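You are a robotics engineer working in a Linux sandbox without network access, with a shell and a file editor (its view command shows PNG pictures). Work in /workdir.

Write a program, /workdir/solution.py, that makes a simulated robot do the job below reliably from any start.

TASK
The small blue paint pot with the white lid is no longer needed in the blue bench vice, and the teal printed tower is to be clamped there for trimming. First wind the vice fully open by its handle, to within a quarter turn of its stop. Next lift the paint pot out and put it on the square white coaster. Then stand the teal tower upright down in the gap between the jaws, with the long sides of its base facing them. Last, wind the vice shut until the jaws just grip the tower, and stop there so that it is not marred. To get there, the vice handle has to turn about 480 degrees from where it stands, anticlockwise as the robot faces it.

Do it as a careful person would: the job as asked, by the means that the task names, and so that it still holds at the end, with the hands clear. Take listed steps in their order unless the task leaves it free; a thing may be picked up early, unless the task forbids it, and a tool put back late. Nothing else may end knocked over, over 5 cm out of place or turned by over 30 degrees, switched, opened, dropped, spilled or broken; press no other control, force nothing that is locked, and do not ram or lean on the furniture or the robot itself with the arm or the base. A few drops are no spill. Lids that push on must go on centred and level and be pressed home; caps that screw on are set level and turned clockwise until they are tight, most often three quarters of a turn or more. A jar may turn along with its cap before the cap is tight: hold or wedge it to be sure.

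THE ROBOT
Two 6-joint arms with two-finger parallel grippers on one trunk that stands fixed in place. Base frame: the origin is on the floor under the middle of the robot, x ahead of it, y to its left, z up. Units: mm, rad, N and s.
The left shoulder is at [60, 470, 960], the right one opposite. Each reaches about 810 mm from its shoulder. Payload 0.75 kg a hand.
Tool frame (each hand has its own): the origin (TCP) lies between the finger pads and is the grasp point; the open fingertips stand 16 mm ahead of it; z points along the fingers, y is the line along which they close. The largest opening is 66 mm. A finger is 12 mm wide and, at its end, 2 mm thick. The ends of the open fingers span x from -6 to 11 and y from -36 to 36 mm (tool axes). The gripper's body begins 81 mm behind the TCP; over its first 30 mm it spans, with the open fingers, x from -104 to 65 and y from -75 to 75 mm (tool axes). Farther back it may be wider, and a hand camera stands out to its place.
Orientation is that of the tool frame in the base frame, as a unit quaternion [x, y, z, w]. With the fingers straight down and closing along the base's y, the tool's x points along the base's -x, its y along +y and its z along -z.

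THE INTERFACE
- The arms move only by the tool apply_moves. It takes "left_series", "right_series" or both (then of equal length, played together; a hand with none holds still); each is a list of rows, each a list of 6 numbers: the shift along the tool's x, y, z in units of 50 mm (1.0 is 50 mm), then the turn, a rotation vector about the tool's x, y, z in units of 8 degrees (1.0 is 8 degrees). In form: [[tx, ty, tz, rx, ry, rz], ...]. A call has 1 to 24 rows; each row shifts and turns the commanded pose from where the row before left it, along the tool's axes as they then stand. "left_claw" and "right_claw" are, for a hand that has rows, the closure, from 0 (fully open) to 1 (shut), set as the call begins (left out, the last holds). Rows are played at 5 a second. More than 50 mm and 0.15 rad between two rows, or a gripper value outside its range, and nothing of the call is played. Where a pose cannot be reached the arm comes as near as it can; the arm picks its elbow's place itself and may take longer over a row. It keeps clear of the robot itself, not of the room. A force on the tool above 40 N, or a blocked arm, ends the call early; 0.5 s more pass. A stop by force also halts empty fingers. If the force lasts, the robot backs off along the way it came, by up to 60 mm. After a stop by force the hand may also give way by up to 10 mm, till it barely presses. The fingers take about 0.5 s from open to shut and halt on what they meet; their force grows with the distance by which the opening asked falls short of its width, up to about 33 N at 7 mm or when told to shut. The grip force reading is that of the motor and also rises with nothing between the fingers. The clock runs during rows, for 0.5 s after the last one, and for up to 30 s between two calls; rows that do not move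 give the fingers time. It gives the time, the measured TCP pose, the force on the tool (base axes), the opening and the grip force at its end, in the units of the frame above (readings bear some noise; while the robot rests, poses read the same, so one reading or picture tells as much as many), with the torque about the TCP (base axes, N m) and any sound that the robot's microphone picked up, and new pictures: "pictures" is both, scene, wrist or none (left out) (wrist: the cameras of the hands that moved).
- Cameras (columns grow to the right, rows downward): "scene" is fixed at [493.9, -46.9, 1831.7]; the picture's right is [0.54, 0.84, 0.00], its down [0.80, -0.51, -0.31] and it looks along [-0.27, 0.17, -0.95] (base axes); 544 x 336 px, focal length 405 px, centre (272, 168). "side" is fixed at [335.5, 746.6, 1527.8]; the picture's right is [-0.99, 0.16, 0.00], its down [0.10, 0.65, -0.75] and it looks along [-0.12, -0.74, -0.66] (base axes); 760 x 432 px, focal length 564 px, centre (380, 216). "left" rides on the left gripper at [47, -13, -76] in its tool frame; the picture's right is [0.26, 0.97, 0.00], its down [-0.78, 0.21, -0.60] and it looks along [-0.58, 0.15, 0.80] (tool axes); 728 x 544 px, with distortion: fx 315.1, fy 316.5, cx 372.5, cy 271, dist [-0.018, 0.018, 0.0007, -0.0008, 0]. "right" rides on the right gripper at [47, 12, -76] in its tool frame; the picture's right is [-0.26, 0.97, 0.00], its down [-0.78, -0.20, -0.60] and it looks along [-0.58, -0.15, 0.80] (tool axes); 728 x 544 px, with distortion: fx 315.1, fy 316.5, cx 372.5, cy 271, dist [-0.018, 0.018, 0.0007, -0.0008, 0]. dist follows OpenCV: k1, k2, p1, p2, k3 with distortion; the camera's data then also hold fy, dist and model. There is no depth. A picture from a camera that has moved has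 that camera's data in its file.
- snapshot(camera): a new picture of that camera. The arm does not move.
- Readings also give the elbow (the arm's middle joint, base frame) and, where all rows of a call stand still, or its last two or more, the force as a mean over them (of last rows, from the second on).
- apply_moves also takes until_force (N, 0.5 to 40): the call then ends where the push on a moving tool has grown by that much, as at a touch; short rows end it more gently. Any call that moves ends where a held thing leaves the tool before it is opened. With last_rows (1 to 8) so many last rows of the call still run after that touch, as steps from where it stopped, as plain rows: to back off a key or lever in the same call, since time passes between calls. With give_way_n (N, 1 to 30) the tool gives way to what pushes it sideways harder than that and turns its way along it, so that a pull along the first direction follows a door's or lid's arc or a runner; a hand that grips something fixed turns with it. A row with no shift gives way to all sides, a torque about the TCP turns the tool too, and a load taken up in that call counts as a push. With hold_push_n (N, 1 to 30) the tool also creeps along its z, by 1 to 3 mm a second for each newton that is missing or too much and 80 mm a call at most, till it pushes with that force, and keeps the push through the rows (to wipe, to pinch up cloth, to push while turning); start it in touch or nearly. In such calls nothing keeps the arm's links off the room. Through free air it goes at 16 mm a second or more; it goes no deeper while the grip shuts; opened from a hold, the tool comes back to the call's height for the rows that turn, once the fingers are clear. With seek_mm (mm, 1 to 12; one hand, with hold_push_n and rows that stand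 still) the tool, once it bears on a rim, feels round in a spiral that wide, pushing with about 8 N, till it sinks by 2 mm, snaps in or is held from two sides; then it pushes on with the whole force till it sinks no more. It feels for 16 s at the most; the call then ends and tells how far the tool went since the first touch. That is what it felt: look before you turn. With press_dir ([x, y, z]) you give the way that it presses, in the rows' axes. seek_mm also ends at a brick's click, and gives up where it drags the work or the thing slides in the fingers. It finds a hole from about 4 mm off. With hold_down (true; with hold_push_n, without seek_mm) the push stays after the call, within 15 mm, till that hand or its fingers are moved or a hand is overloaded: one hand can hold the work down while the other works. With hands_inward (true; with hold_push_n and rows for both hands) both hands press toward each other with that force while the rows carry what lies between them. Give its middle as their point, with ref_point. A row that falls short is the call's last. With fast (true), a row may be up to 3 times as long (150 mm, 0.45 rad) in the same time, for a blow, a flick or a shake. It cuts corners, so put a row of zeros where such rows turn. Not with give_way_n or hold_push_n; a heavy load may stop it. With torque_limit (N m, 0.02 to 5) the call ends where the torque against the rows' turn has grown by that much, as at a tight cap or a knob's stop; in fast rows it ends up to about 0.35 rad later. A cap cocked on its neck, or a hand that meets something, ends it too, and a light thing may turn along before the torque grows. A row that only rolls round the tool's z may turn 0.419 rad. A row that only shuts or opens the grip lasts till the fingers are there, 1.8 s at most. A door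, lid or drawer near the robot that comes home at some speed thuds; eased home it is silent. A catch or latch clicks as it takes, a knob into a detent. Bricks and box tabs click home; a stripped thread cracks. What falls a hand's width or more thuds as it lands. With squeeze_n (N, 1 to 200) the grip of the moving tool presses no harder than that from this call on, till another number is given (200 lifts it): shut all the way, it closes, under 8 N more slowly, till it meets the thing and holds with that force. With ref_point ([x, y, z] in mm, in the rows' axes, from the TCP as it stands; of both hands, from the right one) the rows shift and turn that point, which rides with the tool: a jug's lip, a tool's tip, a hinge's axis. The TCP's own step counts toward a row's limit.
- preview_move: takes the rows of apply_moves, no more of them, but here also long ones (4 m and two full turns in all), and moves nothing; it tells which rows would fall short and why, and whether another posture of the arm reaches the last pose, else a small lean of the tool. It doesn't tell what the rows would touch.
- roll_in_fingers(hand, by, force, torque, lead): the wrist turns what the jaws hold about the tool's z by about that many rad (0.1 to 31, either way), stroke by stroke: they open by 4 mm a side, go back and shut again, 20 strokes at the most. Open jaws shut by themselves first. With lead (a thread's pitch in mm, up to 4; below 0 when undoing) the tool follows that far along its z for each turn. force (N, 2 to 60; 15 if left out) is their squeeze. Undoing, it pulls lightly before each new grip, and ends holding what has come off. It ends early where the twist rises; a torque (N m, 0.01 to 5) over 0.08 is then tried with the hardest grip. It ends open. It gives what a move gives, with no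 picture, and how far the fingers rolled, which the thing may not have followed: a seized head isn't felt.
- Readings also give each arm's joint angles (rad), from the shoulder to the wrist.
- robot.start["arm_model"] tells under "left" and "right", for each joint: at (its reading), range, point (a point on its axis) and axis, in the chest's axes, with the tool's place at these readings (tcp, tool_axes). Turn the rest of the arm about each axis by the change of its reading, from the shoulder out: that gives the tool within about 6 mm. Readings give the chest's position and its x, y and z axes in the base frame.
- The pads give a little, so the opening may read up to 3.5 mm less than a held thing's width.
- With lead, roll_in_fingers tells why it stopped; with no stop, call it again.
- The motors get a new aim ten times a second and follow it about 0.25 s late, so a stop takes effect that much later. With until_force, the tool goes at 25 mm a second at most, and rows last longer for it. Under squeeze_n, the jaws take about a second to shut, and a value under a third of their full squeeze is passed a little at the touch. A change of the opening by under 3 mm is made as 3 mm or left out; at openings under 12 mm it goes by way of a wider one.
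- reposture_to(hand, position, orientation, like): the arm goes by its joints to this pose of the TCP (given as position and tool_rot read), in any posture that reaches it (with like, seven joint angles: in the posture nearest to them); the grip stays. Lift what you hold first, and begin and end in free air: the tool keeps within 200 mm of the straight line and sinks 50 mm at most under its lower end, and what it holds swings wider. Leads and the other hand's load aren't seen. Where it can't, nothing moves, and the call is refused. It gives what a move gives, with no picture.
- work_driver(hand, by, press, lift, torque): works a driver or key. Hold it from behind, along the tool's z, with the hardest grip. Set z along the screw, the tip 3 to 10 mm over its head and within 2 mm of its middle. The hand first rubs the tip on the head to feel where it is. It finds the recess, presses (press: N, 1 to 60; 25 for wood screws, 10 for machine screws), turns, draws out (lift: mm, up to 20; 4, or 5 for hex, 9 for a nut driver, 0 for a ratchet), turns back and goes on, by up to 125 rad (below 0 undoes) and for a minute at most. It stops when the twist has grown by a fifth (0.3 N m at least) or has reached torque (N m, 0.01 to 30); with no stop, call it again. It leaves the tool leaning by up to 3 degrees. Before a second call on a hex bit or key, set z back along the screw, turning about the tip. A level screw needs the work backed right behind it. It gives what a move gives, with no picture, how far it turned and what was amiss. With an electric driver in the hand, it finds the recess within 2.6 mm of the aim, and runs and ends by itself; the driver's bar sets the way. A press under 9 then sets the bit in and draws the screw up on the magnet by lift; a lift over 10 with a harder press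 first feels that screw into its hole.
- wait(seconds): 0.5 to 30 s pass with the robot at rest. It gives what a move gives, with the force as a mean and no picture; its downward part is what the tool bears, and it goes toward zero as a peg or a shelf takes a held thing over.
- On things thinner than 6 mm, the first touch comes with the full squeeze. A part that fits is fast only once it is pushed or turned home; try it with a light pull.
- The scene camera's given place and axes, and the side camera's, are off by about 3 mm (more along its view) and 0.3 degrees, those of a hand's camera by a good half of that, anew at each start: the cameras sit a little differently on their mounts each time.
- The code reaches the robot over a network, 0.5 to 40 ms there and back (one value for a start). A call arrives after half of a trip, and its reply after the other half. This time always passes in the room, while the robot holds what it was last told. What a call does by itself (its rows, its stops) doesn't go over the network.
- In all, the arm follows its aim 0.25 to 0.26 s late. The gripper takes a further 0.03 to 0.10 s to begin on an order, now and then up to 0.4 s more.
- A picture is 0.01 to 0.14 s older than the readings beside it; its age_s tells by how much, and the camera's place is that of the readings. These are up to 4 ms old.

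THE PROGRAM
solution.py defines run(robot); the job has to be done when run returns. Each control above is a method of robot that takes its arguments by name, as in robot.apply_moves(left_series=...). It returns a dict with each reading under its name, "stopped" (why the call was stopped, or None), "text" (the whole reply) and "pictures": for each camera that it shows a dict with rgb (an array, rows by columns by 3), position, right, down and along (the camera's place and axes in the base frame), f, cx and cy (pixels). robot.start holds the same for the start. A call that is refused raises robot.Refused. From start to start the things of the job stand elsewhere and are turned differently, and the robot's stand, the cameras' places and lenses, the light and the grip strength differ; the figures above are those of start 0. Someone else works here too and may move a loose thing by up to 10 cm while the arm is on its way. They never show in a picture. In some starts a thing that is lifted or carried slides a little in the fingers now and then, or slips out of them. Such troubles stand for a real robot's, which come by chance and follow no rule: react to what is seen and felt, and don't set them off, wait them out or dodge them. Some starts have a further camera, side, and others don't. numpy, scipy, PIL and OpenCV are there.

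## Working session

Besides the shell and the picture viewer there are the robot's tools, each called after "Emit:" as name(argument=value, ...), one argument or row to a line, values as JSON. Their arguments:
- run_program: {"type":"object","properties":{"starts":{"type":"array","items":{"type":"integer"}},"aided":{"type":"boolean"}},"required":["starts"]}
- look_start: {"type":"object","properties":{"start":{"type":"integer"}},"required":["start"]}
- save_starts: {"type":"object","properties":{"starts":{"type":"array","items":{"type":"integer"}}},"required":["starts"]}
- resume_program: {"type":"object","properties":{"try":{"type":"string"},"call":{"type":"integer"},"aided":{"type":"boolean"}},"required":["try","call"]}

Start 0 reads:
clock: 0.0
left_position: [309.2, 173.1, 1120.5]
left_tool_rot: [0.001, 1.0, 0.004, -0.004]
left_force: [0.2, 0.5, -0.6]
left_ft_torque: [-0.02, -0.04, 0.02]
left_gripper_width: 66.0
left_finger_force: 0.0
left_joint angles: [0.871, 0.131, 0.0, 1.203, 0.002, 1.82, 0.869]
left_elbow: [122.9, 395.0, 1249.9]
right_position: [287.0, -41.2, 1122.1]
right_tool_rot: [0.0, 1.0, -0.001, 0.0]
right_force: [-2.6, -4.9, -3.0]
right_ft_torque: [0.33, -0.1, -0.01]
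right_gripper_width: 66.0
right_finger_force: 0.0
right_joint angles: [1.084, 0.71, 0.0, 0.244, 0.0, 2.189, 1.082]
right_elbow: [173.0, -257.0, 1149.1]
chest position: [0.0, 0.2, 959.8]
chest axes: [[1.0, -0.0004, 0.0], [0.0004, 1.0, 0.0], [0.0, 0.0, 1.0]]
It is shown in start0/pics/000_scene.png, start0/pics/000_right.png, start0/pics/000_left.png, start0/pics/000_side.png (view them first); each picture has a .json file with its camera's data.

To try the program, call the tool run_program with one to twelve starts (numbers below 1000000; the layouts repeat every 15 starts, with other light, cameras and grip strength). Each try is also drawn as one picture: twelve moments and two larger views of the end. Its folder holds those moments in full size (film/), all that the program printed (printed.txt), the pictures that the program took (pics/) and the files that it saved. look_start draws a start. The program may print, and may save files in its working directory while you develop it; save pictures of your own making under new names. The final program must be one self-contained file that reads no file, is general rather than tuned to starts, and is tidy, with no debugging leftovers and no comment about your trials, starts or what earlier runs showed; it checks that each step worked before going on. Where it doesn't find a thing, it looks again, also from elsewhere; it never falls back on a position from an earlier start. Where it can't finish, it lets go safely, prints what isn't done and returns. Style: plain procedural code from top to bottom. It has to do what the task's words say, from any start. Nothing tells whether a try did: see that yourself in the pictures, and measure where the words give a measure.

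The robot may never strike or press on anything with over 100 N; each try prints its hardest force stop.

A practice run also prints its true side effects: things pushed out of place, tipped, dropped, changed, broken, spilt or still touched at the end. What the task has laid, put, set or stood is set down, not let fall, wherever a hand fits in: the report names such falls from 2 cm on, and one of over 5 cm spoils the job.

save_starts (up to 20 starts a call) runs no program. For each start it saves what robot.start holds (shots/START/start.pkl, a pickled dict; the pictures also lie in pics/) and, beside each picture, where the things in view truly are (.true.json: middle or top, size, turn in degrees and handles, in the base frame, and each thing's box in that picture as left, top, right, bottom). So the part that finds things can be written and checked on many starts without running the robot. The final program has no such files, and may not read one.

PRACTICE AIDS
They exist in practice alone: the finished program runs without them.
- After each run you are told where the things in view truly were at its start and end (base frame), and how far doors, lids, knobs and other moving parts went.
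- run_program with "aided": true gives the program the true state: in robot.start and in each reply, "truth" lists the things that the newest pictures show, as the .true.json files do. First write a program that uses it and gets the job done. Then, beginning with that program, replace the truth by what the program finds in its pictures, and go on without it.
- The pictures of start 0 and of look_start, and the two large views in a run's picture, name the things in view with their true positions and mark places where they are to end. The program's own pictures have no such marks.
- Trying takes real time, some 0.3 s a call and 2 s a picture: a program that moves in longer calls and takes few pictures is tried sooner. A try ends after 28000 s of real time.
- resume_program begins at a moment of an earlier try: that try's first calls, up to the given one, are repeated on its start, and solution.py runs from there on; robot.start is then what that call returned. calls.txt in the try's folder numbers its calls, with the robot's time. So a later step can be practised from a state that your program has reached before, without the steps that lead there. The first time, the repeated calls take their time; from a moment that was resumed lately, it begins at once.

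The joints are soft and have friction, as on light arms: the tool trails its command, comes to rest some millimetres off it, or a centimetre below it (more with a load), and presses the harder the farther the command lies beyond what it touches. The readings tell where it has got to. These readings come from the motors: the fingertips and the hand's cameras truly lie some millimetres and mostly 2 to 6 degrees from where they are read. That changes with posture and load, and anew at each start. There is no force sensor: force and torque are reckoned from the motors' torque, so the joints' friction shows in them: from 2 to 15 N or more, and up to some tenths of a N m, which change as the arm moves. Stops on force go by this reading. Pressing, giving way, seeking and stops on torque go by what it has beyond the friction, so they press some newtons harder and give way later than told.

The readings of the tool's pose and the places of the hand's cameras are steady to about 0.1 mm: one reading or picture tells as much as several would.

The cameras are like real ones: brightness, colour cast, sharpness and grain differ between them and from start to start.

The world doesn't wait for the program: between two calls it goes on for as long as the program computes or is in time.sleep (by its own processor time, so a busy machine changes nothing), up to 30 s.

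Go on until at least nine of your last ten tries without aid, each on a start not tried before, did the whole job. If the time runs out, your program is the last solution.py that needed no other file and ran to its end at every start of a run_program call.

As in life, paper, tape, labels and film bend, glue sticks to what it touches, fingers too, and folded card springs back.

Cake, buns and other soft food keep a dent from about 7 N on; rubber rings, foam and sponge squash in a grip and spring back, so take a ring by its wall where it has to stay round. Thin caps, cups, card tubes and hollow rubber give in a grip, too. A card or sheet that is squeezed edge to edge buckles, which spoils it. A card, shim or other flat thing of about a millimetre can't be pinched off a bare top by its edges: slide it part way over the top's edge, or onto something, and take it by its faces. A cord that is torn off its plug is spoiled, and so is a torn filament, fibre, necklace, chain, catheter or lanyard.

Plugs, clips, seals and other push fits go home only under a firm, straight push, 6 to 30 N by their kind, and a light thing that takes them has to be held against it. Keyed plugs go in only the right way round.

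```bash
cd /workdir; ls -laR . | head -50; nproc; free -g; python3 -c "import cv2, scipy, numpy; print(cv2.__version__, scipy.__version__, numpy.__version__)"; pip list 2>/dev/null | head -80
```

```text
.:
total 16
drwxr-xr-x  4 agent agent 4096 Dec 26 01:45 .
drwxr-xr-x 22 root  root  4096 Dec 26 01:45 ..
drwxr-xr-x  2 agent agent 4096 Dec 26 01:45 pics
drwxr-xr-x  3 agent agent 4096 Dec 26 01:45 start0

./pics:
total 8
drwxr-xr-x 2 agent agent 4096 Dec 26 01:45 .
drwxr-xr-x 4 agent agent 4096 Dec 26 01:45 ..

./start0:
total 12
drwxr-xr-x 3 agent agent 4096 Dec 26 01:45 .
drwxr-xr-x 4 agent agent 4096 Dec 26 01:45 ..
drwxr-xr-x 2 agent agent 4096 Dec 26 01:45 pics

./start0/pics:
total 1708
drwxr-xr-x 2 agent agent   4096 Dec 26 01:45 .
drwxr-xr-x 3 agent agent   4096 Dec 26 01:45 ..
-rw-r--r-- 1 agent agent    273 Jan  1  1970 000_left.json
-rw-r--r-- 1 agent agent 456709 Jan  1  1970 000_left.png
-rw-r--r-- 1 agent agent    275 Jan  1  1970 000_right.json
-rw-r--r-- 1 agent agent 495552 Jan  1  1970 000_right.png
-rw-r--r-- 1 agent agent    193 Jan  1  1970 000_scene.json
-rw-r--r-- 1 agent agent 302536 Jan  1  1970 000_scene.png
-rw-r--r-- 1 agent agent    195 Jan  1  1970 000_side.json
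-rw-r--r-- 1 agent agent 466944 Jan  1  1970 000_side.png
2
               total        used        free      shared  buff/cache   available
Mem:               3           0           3           0           0           3
Swap:              0           0           0
4.12.0 1.16.1 2.3.5
```

View /workdir/start0/pics/000_scene.png

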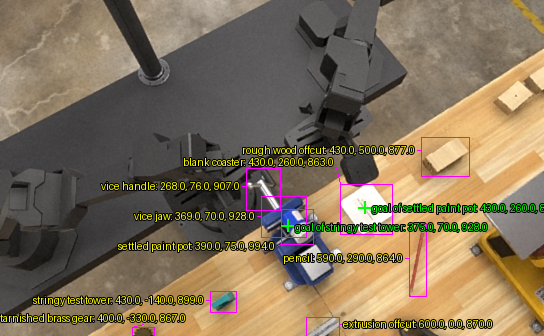

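View /workdir/start0/pics/000_side.png

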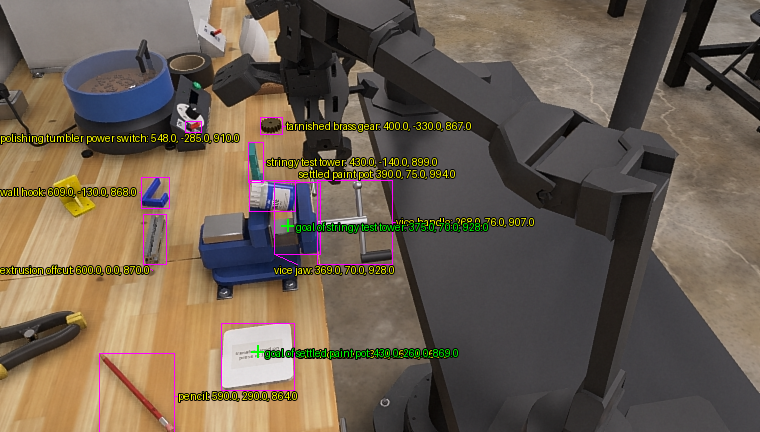

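View /workdir/start0/pics/000_left.png

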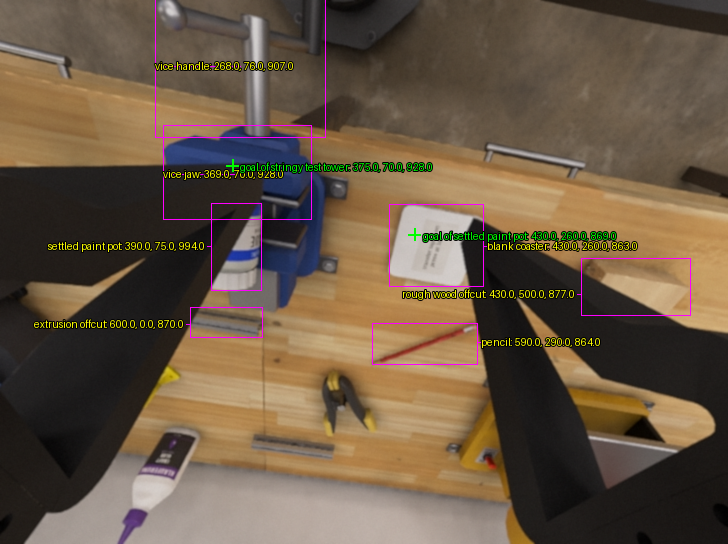

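View /workdir/start0/pics/000_right.png

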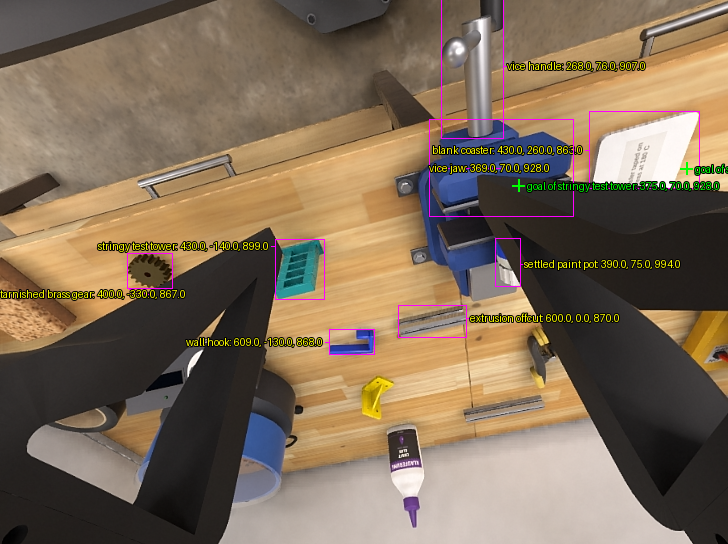

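Emit:
save_starts(
  starts=[0,1,2,3,4,5,6,7,8,9,10,11,12,13,14],
)

```text
shots/0: start.pkl, pics/000_scene.true.json, pics/000_right.true.json, pics/000_left.true.json, pics/000_side.true.json
shots/1: start.pkl, pics/000_scene.true.json, pics/000_right.true.json, pics/000_left.true.json, pics/000_side.true.json
shots/2: start.pkl, pics/000_scene.true.json, pics/000_right.true.json, pics/000_left.true.json, pics/000_side.true.json
shots/3: start.pkl, pics/000_scene.true.json, pics/000_right.true.json, pics/000_left.true.json, pics/000_side.true.json
shots/4: start.pkl, pics/000_scene.true.json, pics/000_right.true.json, pics/000_left.true.json, pics/000_side.true.json
shots/5: start.pkl, pics/000_scene.true.json, pics/000_right.true.json, pics/000_left.true.json, pics/000_side.true.json
shots/6: start.pkl, pics/000_scene.true.json, pics/000_right.true.json, pics/000_left.true.json, pics/000_side.true.json
shots/7: start.pkl, pics/000_scene.true.json, pics/000_right.true.json, pics/000_left.true.json, pics/000_side.true.json
shots/8: start.pkl, pics/000_scene.true.json, pics/000_right.true.json, pics/000_left.true.json, pics/000_side.true.json
shots/9: start.pkl, pics/000_scene.true.json, pics/000_right.true.json, pics/000_left.true.json, pics/000_side.true.json
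shots/10: start.pkl, pics/000_scene.true.json, pics/000_right.true.json, pics/000_left.true.json, pics/000_side.true.json
shots/11: start.pkl, pics/000_scene.true.json, pics/000_right.true.json, pics/000_left.true.json, pics/000_side.true.json
shots/12: start.pkl, pics/000_scene.true.json, pics/000_right.true.json, pics/000_left.true.json, pics/000_side.true.json
shots/13: start.pkl, pics/000_scene.true.json, pics/000_right.true.json, pics/000_left.true.json, pics/000_side.true.json
shots/14: start.pkl, pics/000_scene.true.json, pics/000_right.true.json, pics/000_left.true.json, pics/000_side.true.json
```

```bash
cd /workdir; cat start0/pics/*.json; ls -R shots | head -40
```

```text
{"position": [262.5, 160.7, 1196.0], "right": [-0.2551, 0.9669, 0.0108], "down": [0.7811, 0.1995, 0.5916], "along": [0.5699, 0.1594, -0.8061], "f": 315.1, "cx": 372.5, "cy": 271.0, "fy": 316.5, "dist": [-0.018, 0.018, 0.0007, -0.0008, 0], "model": "radial", "age_s": 0.032}{"position": [240.0, -28.8, 1198.0], "right": [0.2542, 0.9672, -0.0014], "down": [0.7766, -0.2032, 0.5963], "along": [0.5765, -0.1527, -0.8028], "f": 315.1, "cx": 372.5, "cy": 271.0, "fy": 316.5, "dist": [-0.018, 0.018, 0.0007, -0.0008, 0], "model": "radial", "age_s": 0.045}{"position": [493.9, -46.9, 1831.7], "right": [0.5373, 0.8434, 0.0], "down": [0.8005, -0.51, -0.3148], "along": [-0.2655, 0.1691, -0.9492], "f": 404.7, "cx": 272.0, "cy": 168.0, "age_s": 0.071}{"position": [335.5, 746.6, 1527.8], "right": [-0.9872, 0.1594, 0.0], "down": [0.105, 0.6501, -0.7525], "along": [-0.1199, -0.7429, -0.6586], "f": 563.9, "cx": 380.0, "cy": 216.0, "age_s": 0.095}shots:
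0
1
10
11
12
13
14
2
3
4
5
6
7
8
9

shots/0:
pics
start.pkl

shots/0/pics:
000_left.json
000_left.png
000_left.true.json
000_right.json
000_right.png
000_right.true.json
000_scene.json
000_scene.png
000_scene.true.json
000_side.json
000_side.png
000_side.true.json

shots/1:
pics
start.pkl

shots/1/pics:
```

```bash
cd /workdir; cat shots/0/pics/000_side.true.json; echo; python3 -c "
import pickle,pprint
d=pickle.load(open('shots/0/start.pkl','rb'))
for k,v in d.items():
    if k=='pictures':
        for c,p in v.items(): print(c,{a:(b if a!='rgb' else b.shape) for a,b in p.items()})
    else: print(k, ':', pprint.pformat(v,width=200))
"
```

```text
{"time_s": 0.0, "things": [{"name": "vice handle", "centre": [268.0, 76.0, 907.0], "handles": [[233.0, 100.0, 866.0]], "moves": "turns", "axis": [1.0, 0.0, 0.0], "pivot": [288.0, 70.0, 918.0], "now": 480.0, "shut_open": [0.0, 2400.0], "box": [317, 180, 392, 264]}, {"name": "settled paint pot", "centre": [390.0, 75.0, 994.0], "size": [40.0, 39.0, 63.0], "yaw": -179.0, "tilt": 74, "foot_top_z": [966.0, 1022.0], "box": [249, 180, 295, 211]}, {"name": "blank coaster", "centre": [430.0, 260.0, 863.0], "size": [95.0, 95.0, 6.0], "yaw": 180.0, "tilt": 0, "foot_top_z": [860.0, 866.0], "box": [221, 323, 294, 390]}, {"name": "stringy test tower", "centre": [430.0, -140.0, 899.0], "size": [50.0, 22.0, 78.0], "yaw": -90.0, "tilt": 0, "foot_top_z": [860.0, 938.0], "box": [248, 142, 263, 182]}, {"name": "bench vice jaw gap", "top": [375.0, 70.0, 928.0], "size": [90.0, 38.0], "yaw": -90.0}, {"name": "vice jaw", "centre": [369.0, 70.0, 928.0], "moves": "slides", "axis": [1.0, 0.0, 0.0], "now": 8.0, "shut_open": [0.0, 40.0], "box": [274, 182, 320, 254]}, {"name": "pencil", "centre": [590.0, 290.0, 864.0], "size": [172.0, 8.0, 8.0], "yaw": -50.0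, "tilt": 0, "foot_top_z": [860.0, 868.0], "box": [99, 353, 174, 432]}, {"name": "extrusion offcut", "centre": [600.0, 0.0, 870.0], "size": [20.0, 100.0, 20.0], "yaw": 180.0, "tilt": 0, "foot_top_z": [860.0, 880.0], "box": [143, 214, 166, 264]}, {"name": "tarnished brass gear", "centre": [400.0, -330.0, 867.0], "size": [44.0, 44.0, 14.0], "yaw": 180.0, "tilt": 0, "foot_top_z": [860.0, 874.0], "box": [260, 117, 282, 134]}, {"name": "rough wood offcut", "centre": [430.0, 500.0, 877.0], "size": [45.0, 100.0, 35.0], "yaw": 180.0, "tilt": 0, "foot_top_z": [860.0, 895.0]}, {"name": "polishing tumbler power switch", "centre": [548.0, -285.0, 910.0], "handles": [[543.0, -285.0, 912.0]], "moves": "turns", "axis": [0.0, 1.0, 0.0], "pivot": [562.0, -285.0, 903.0], "now": -0.0, "shut_open": [0.0, 44.0], "box": [185, 121, 201, 132]}, {"name": "wall hook", "centre": [609.0, -130.0, 868.0], "size": [70.0, 41.0, 16.0], "yaw": -106.0, "tilt": 0, "foot_top_z": [860.0, 876.0], "box": [141, 177, 169, 208]}]}
stopped : None
text : ('clock: 0.0\n'
 'left_position: [309.2, 173.1, 1120.5]\n'
 'left_tool_rot: [0.001, 1.0, 0.004, -0.004]\n'
 'left_force: [0.2, 0.5, -0.6]\n'
 'left_ft_torque: [-0.02, -0.04, 0.02]\n'
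 'left_gripper_width: 66.0\n'
 'left_finger_force: 0.0\n'
 'left_joint angles: [0.871, 0.131, 0.0, 1.203, 0.002, 1.82, 0.869]\n'
 'left_elbow: [122.9, 395.0, 1249.9]\n'
 'right_position: [287.0, -41.2, 1122.1]\n'
 'right_tool_rot: [0.0, 1.0, -0.001, 0.0]\n'
 'right_force: [-2.6, -4.9, -3.0]\n'
 'right_ft_torque: [0.33, -0.1, -0.01]\n'
 'right_gripper_width: 66.0\n'
 'right_finger_force: 0.0\n'
 'right_joint angles: [1.084, 0.71, 0.0, 0.244, 0.0, 2.189, 1.082]\n'
 'right_elbow: [173.0, -257.0, 1149.1]\n'
 'chest position: [0.0, 0.2, 959.8]\n'
 'chest axes: [[1.0, -0.0004, 0.0], [0.0004, 1.0, 0.0], [0.0, 0.0, 1.0]]')
clock : 0.0
left_position : [309.2, 173.1, 1120.5]
left_tool_rot : [0.001, 1.0, 0.004, -0.004]
left_force : [0.2, 0.5, -0.6]
left_ft_torque : [-0.02, -0.04, 0.02]
left_gripper_width : 66.0
left_finger_force : 0.0
left_joint angles : [0.871, 0.131, 0.0, 1.203, 0.002, 1.82, 0.869]
left_elbow : [122.9, 395.0, 1249.9]
right_position : [287.0, -41.2, 1122.1]
right_tool_rot : [0.0, 1.0, -0.001, 0.0]
right_force : [-2.6, -4.9, -3.0]
right_ft_torque : [0.33, -0.1, -0.01]
right_gripper_width : 66.0
right_finger_force : 0.0
right_joint angles : [1.084, 0.71, 0.0, 0.244, 0.0, 2.189, 1.082]
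right_elbow : [173.0, -257.0, 1149.1]
chest position : [0.0, 0.2, 959.8]
chest axes : [[1.0, -0.0004, 0.0], [0.0004, 1.0, 0.0], [0.0, 0.0, 1.0]]
scene {'position': array([ 493.9,  -46.9, 1831.7]), 'right': array([0.5373, 0.8434, 0.    ]), 'down': array([ 0.8005, -0.51  , -0.3148]), 'along': array([-0.2655,  0.1691, -0.9492]), 'f': 404.7, 'cx': 272.0, 'cy': 168.0, 'age_s': 0.071, 'rgb': (336, 544, 3)}
right {'position': array([ 240. ,  -28.8, 1198. ]), 'right': array([ 0.2542,  0.9672, -0.0014]), 'down': array([ 0.7766, -0.2032,  0.5963]), 'along': array([ 0.5765, -0.1527, -0.8028]), 'f': 315.1, 'cx': 372.5, 'cy': 271.0, 'fy': 316.5, 'dist': array([-0.018 ,  0.018 ,  0.0007, -0.0008,  0.    ]), 'model': 'radial', 'age_s': 0.045, 'rgb': (544, 728, 3)}
left {'position': array([ 262.5,  160.7, 1196. ]), 'right': array([-0.2551,  0.9669,  0.0108]), 'down': array([0.7811, 0.1995, 0.5916]), 'along': array([ 0.5699,  0.1594, -0.8061]), 'f': 315.1, 'cx': 372.5, 'cy': 271.0, 'fy': 316.5, 'dist': array([-0.018 ,  0.018 ,  0.0007, -0.0008,  0.    ]), 'model': 'radial', 'age_s': 0.032, 'rgb': (544, 728, 3)}
side {'position': array([ 335.5,  746.6, 1527.8]), 'right': array([-0.9872,  0.1594,  0.    ]), 'down': array([ 0.105 ,  0.6501, -0.7525]), 'along': array([-0.1199, -0.7429, -0.6586]), 'f': 563.9, 'cx': 380.0, 'cy': 216.0, 'age_s': 0.095, 'rgb': (432, 760, 3)}
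arm_model : {'left': {'at': [0.87162, 0.13073, 0.0, 1.20306, 0.00175, 1.82055, 0.8697],
          'axis': [[0.0, 0.0, -1.0], [0.7654, 0.6435, 0.0], [0.0, 0.0, 0.0], [0.7654, 0.6435, 0.0], [-0.6255, 0.744, -0.2349], [0.7657, 0.6432, -0.0018], [0.0095, -0.0086, 0.9999]],
          'point': [[60.0, 470.0, -48.0], [60.0, 470.0, 0.0], [60.0, 470.0, 0.0], [123.2, 394.9, 289.7], [248.3, 246.1, 336.7], [310.8, 171.7, 360.1], [309.8, 172.6, 255.4]],
          'range': [[-3.05433, 3.05433], [-1.81514, 1.22173], [0.0, 0.0], [0.03491, 3.10669], [-3.05433, 3.05433], [-1.8326, 2.19911], [-3.05433, 3.05433]],
          'slides': [False, False, False, False, False, False, False],
          'tcp': [309.0, 173.4, 160.4],
          'tool_axes': [[-1.0, 0.0017, 0.0087], [0.0018, 1.0, 0.0086], [-0.0087, 0.0086, -0.9999]]},
 'right': {'at': [1.08385, 0.71052, 0.0, 0.24382, 0.0007, 2.18934, 1.0821],
           'axis': [[0.0, 0.0, 1.0], [-0.8837, 0.468, 0.0], [0.0, 0.0, 0.0], [-0.8837, 0.468, 0.0], [0.3819, 0.7211, 0.5781], [-0.8839, 0.4676, 0.0006], [-0.0016, -0.0016, -1.0]],
           'point': [[60.0, -470.0, -48.1], [60.0, -470.0, 0.0], [60.0, -470.0, 0.0], [172.7, -257.2, 188.5], [249.1, -113.0, 304.2], [287.3, -40.8, 362.0], [287.1, -41.0, 257.2]],
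           'range': [[-3.05433, 3.05433], [-1.81514, 1.22173], [0.0, 0.0], [0.03491, 3.10669], [-3.05433, 3.05433], [-1.8326, 2.19911], [-3.05433, 3.05433]],
           'slides': [False, False, False, False, False, False, False],
           'tcp': [287.0, -41.2, 162.2],
           'tool_axes': [[-1.0, -0.0013, 0.0008], [-0.0013, 1.0, -0.0016], [-0.0008, -0.0016, -1.0]]}}
```

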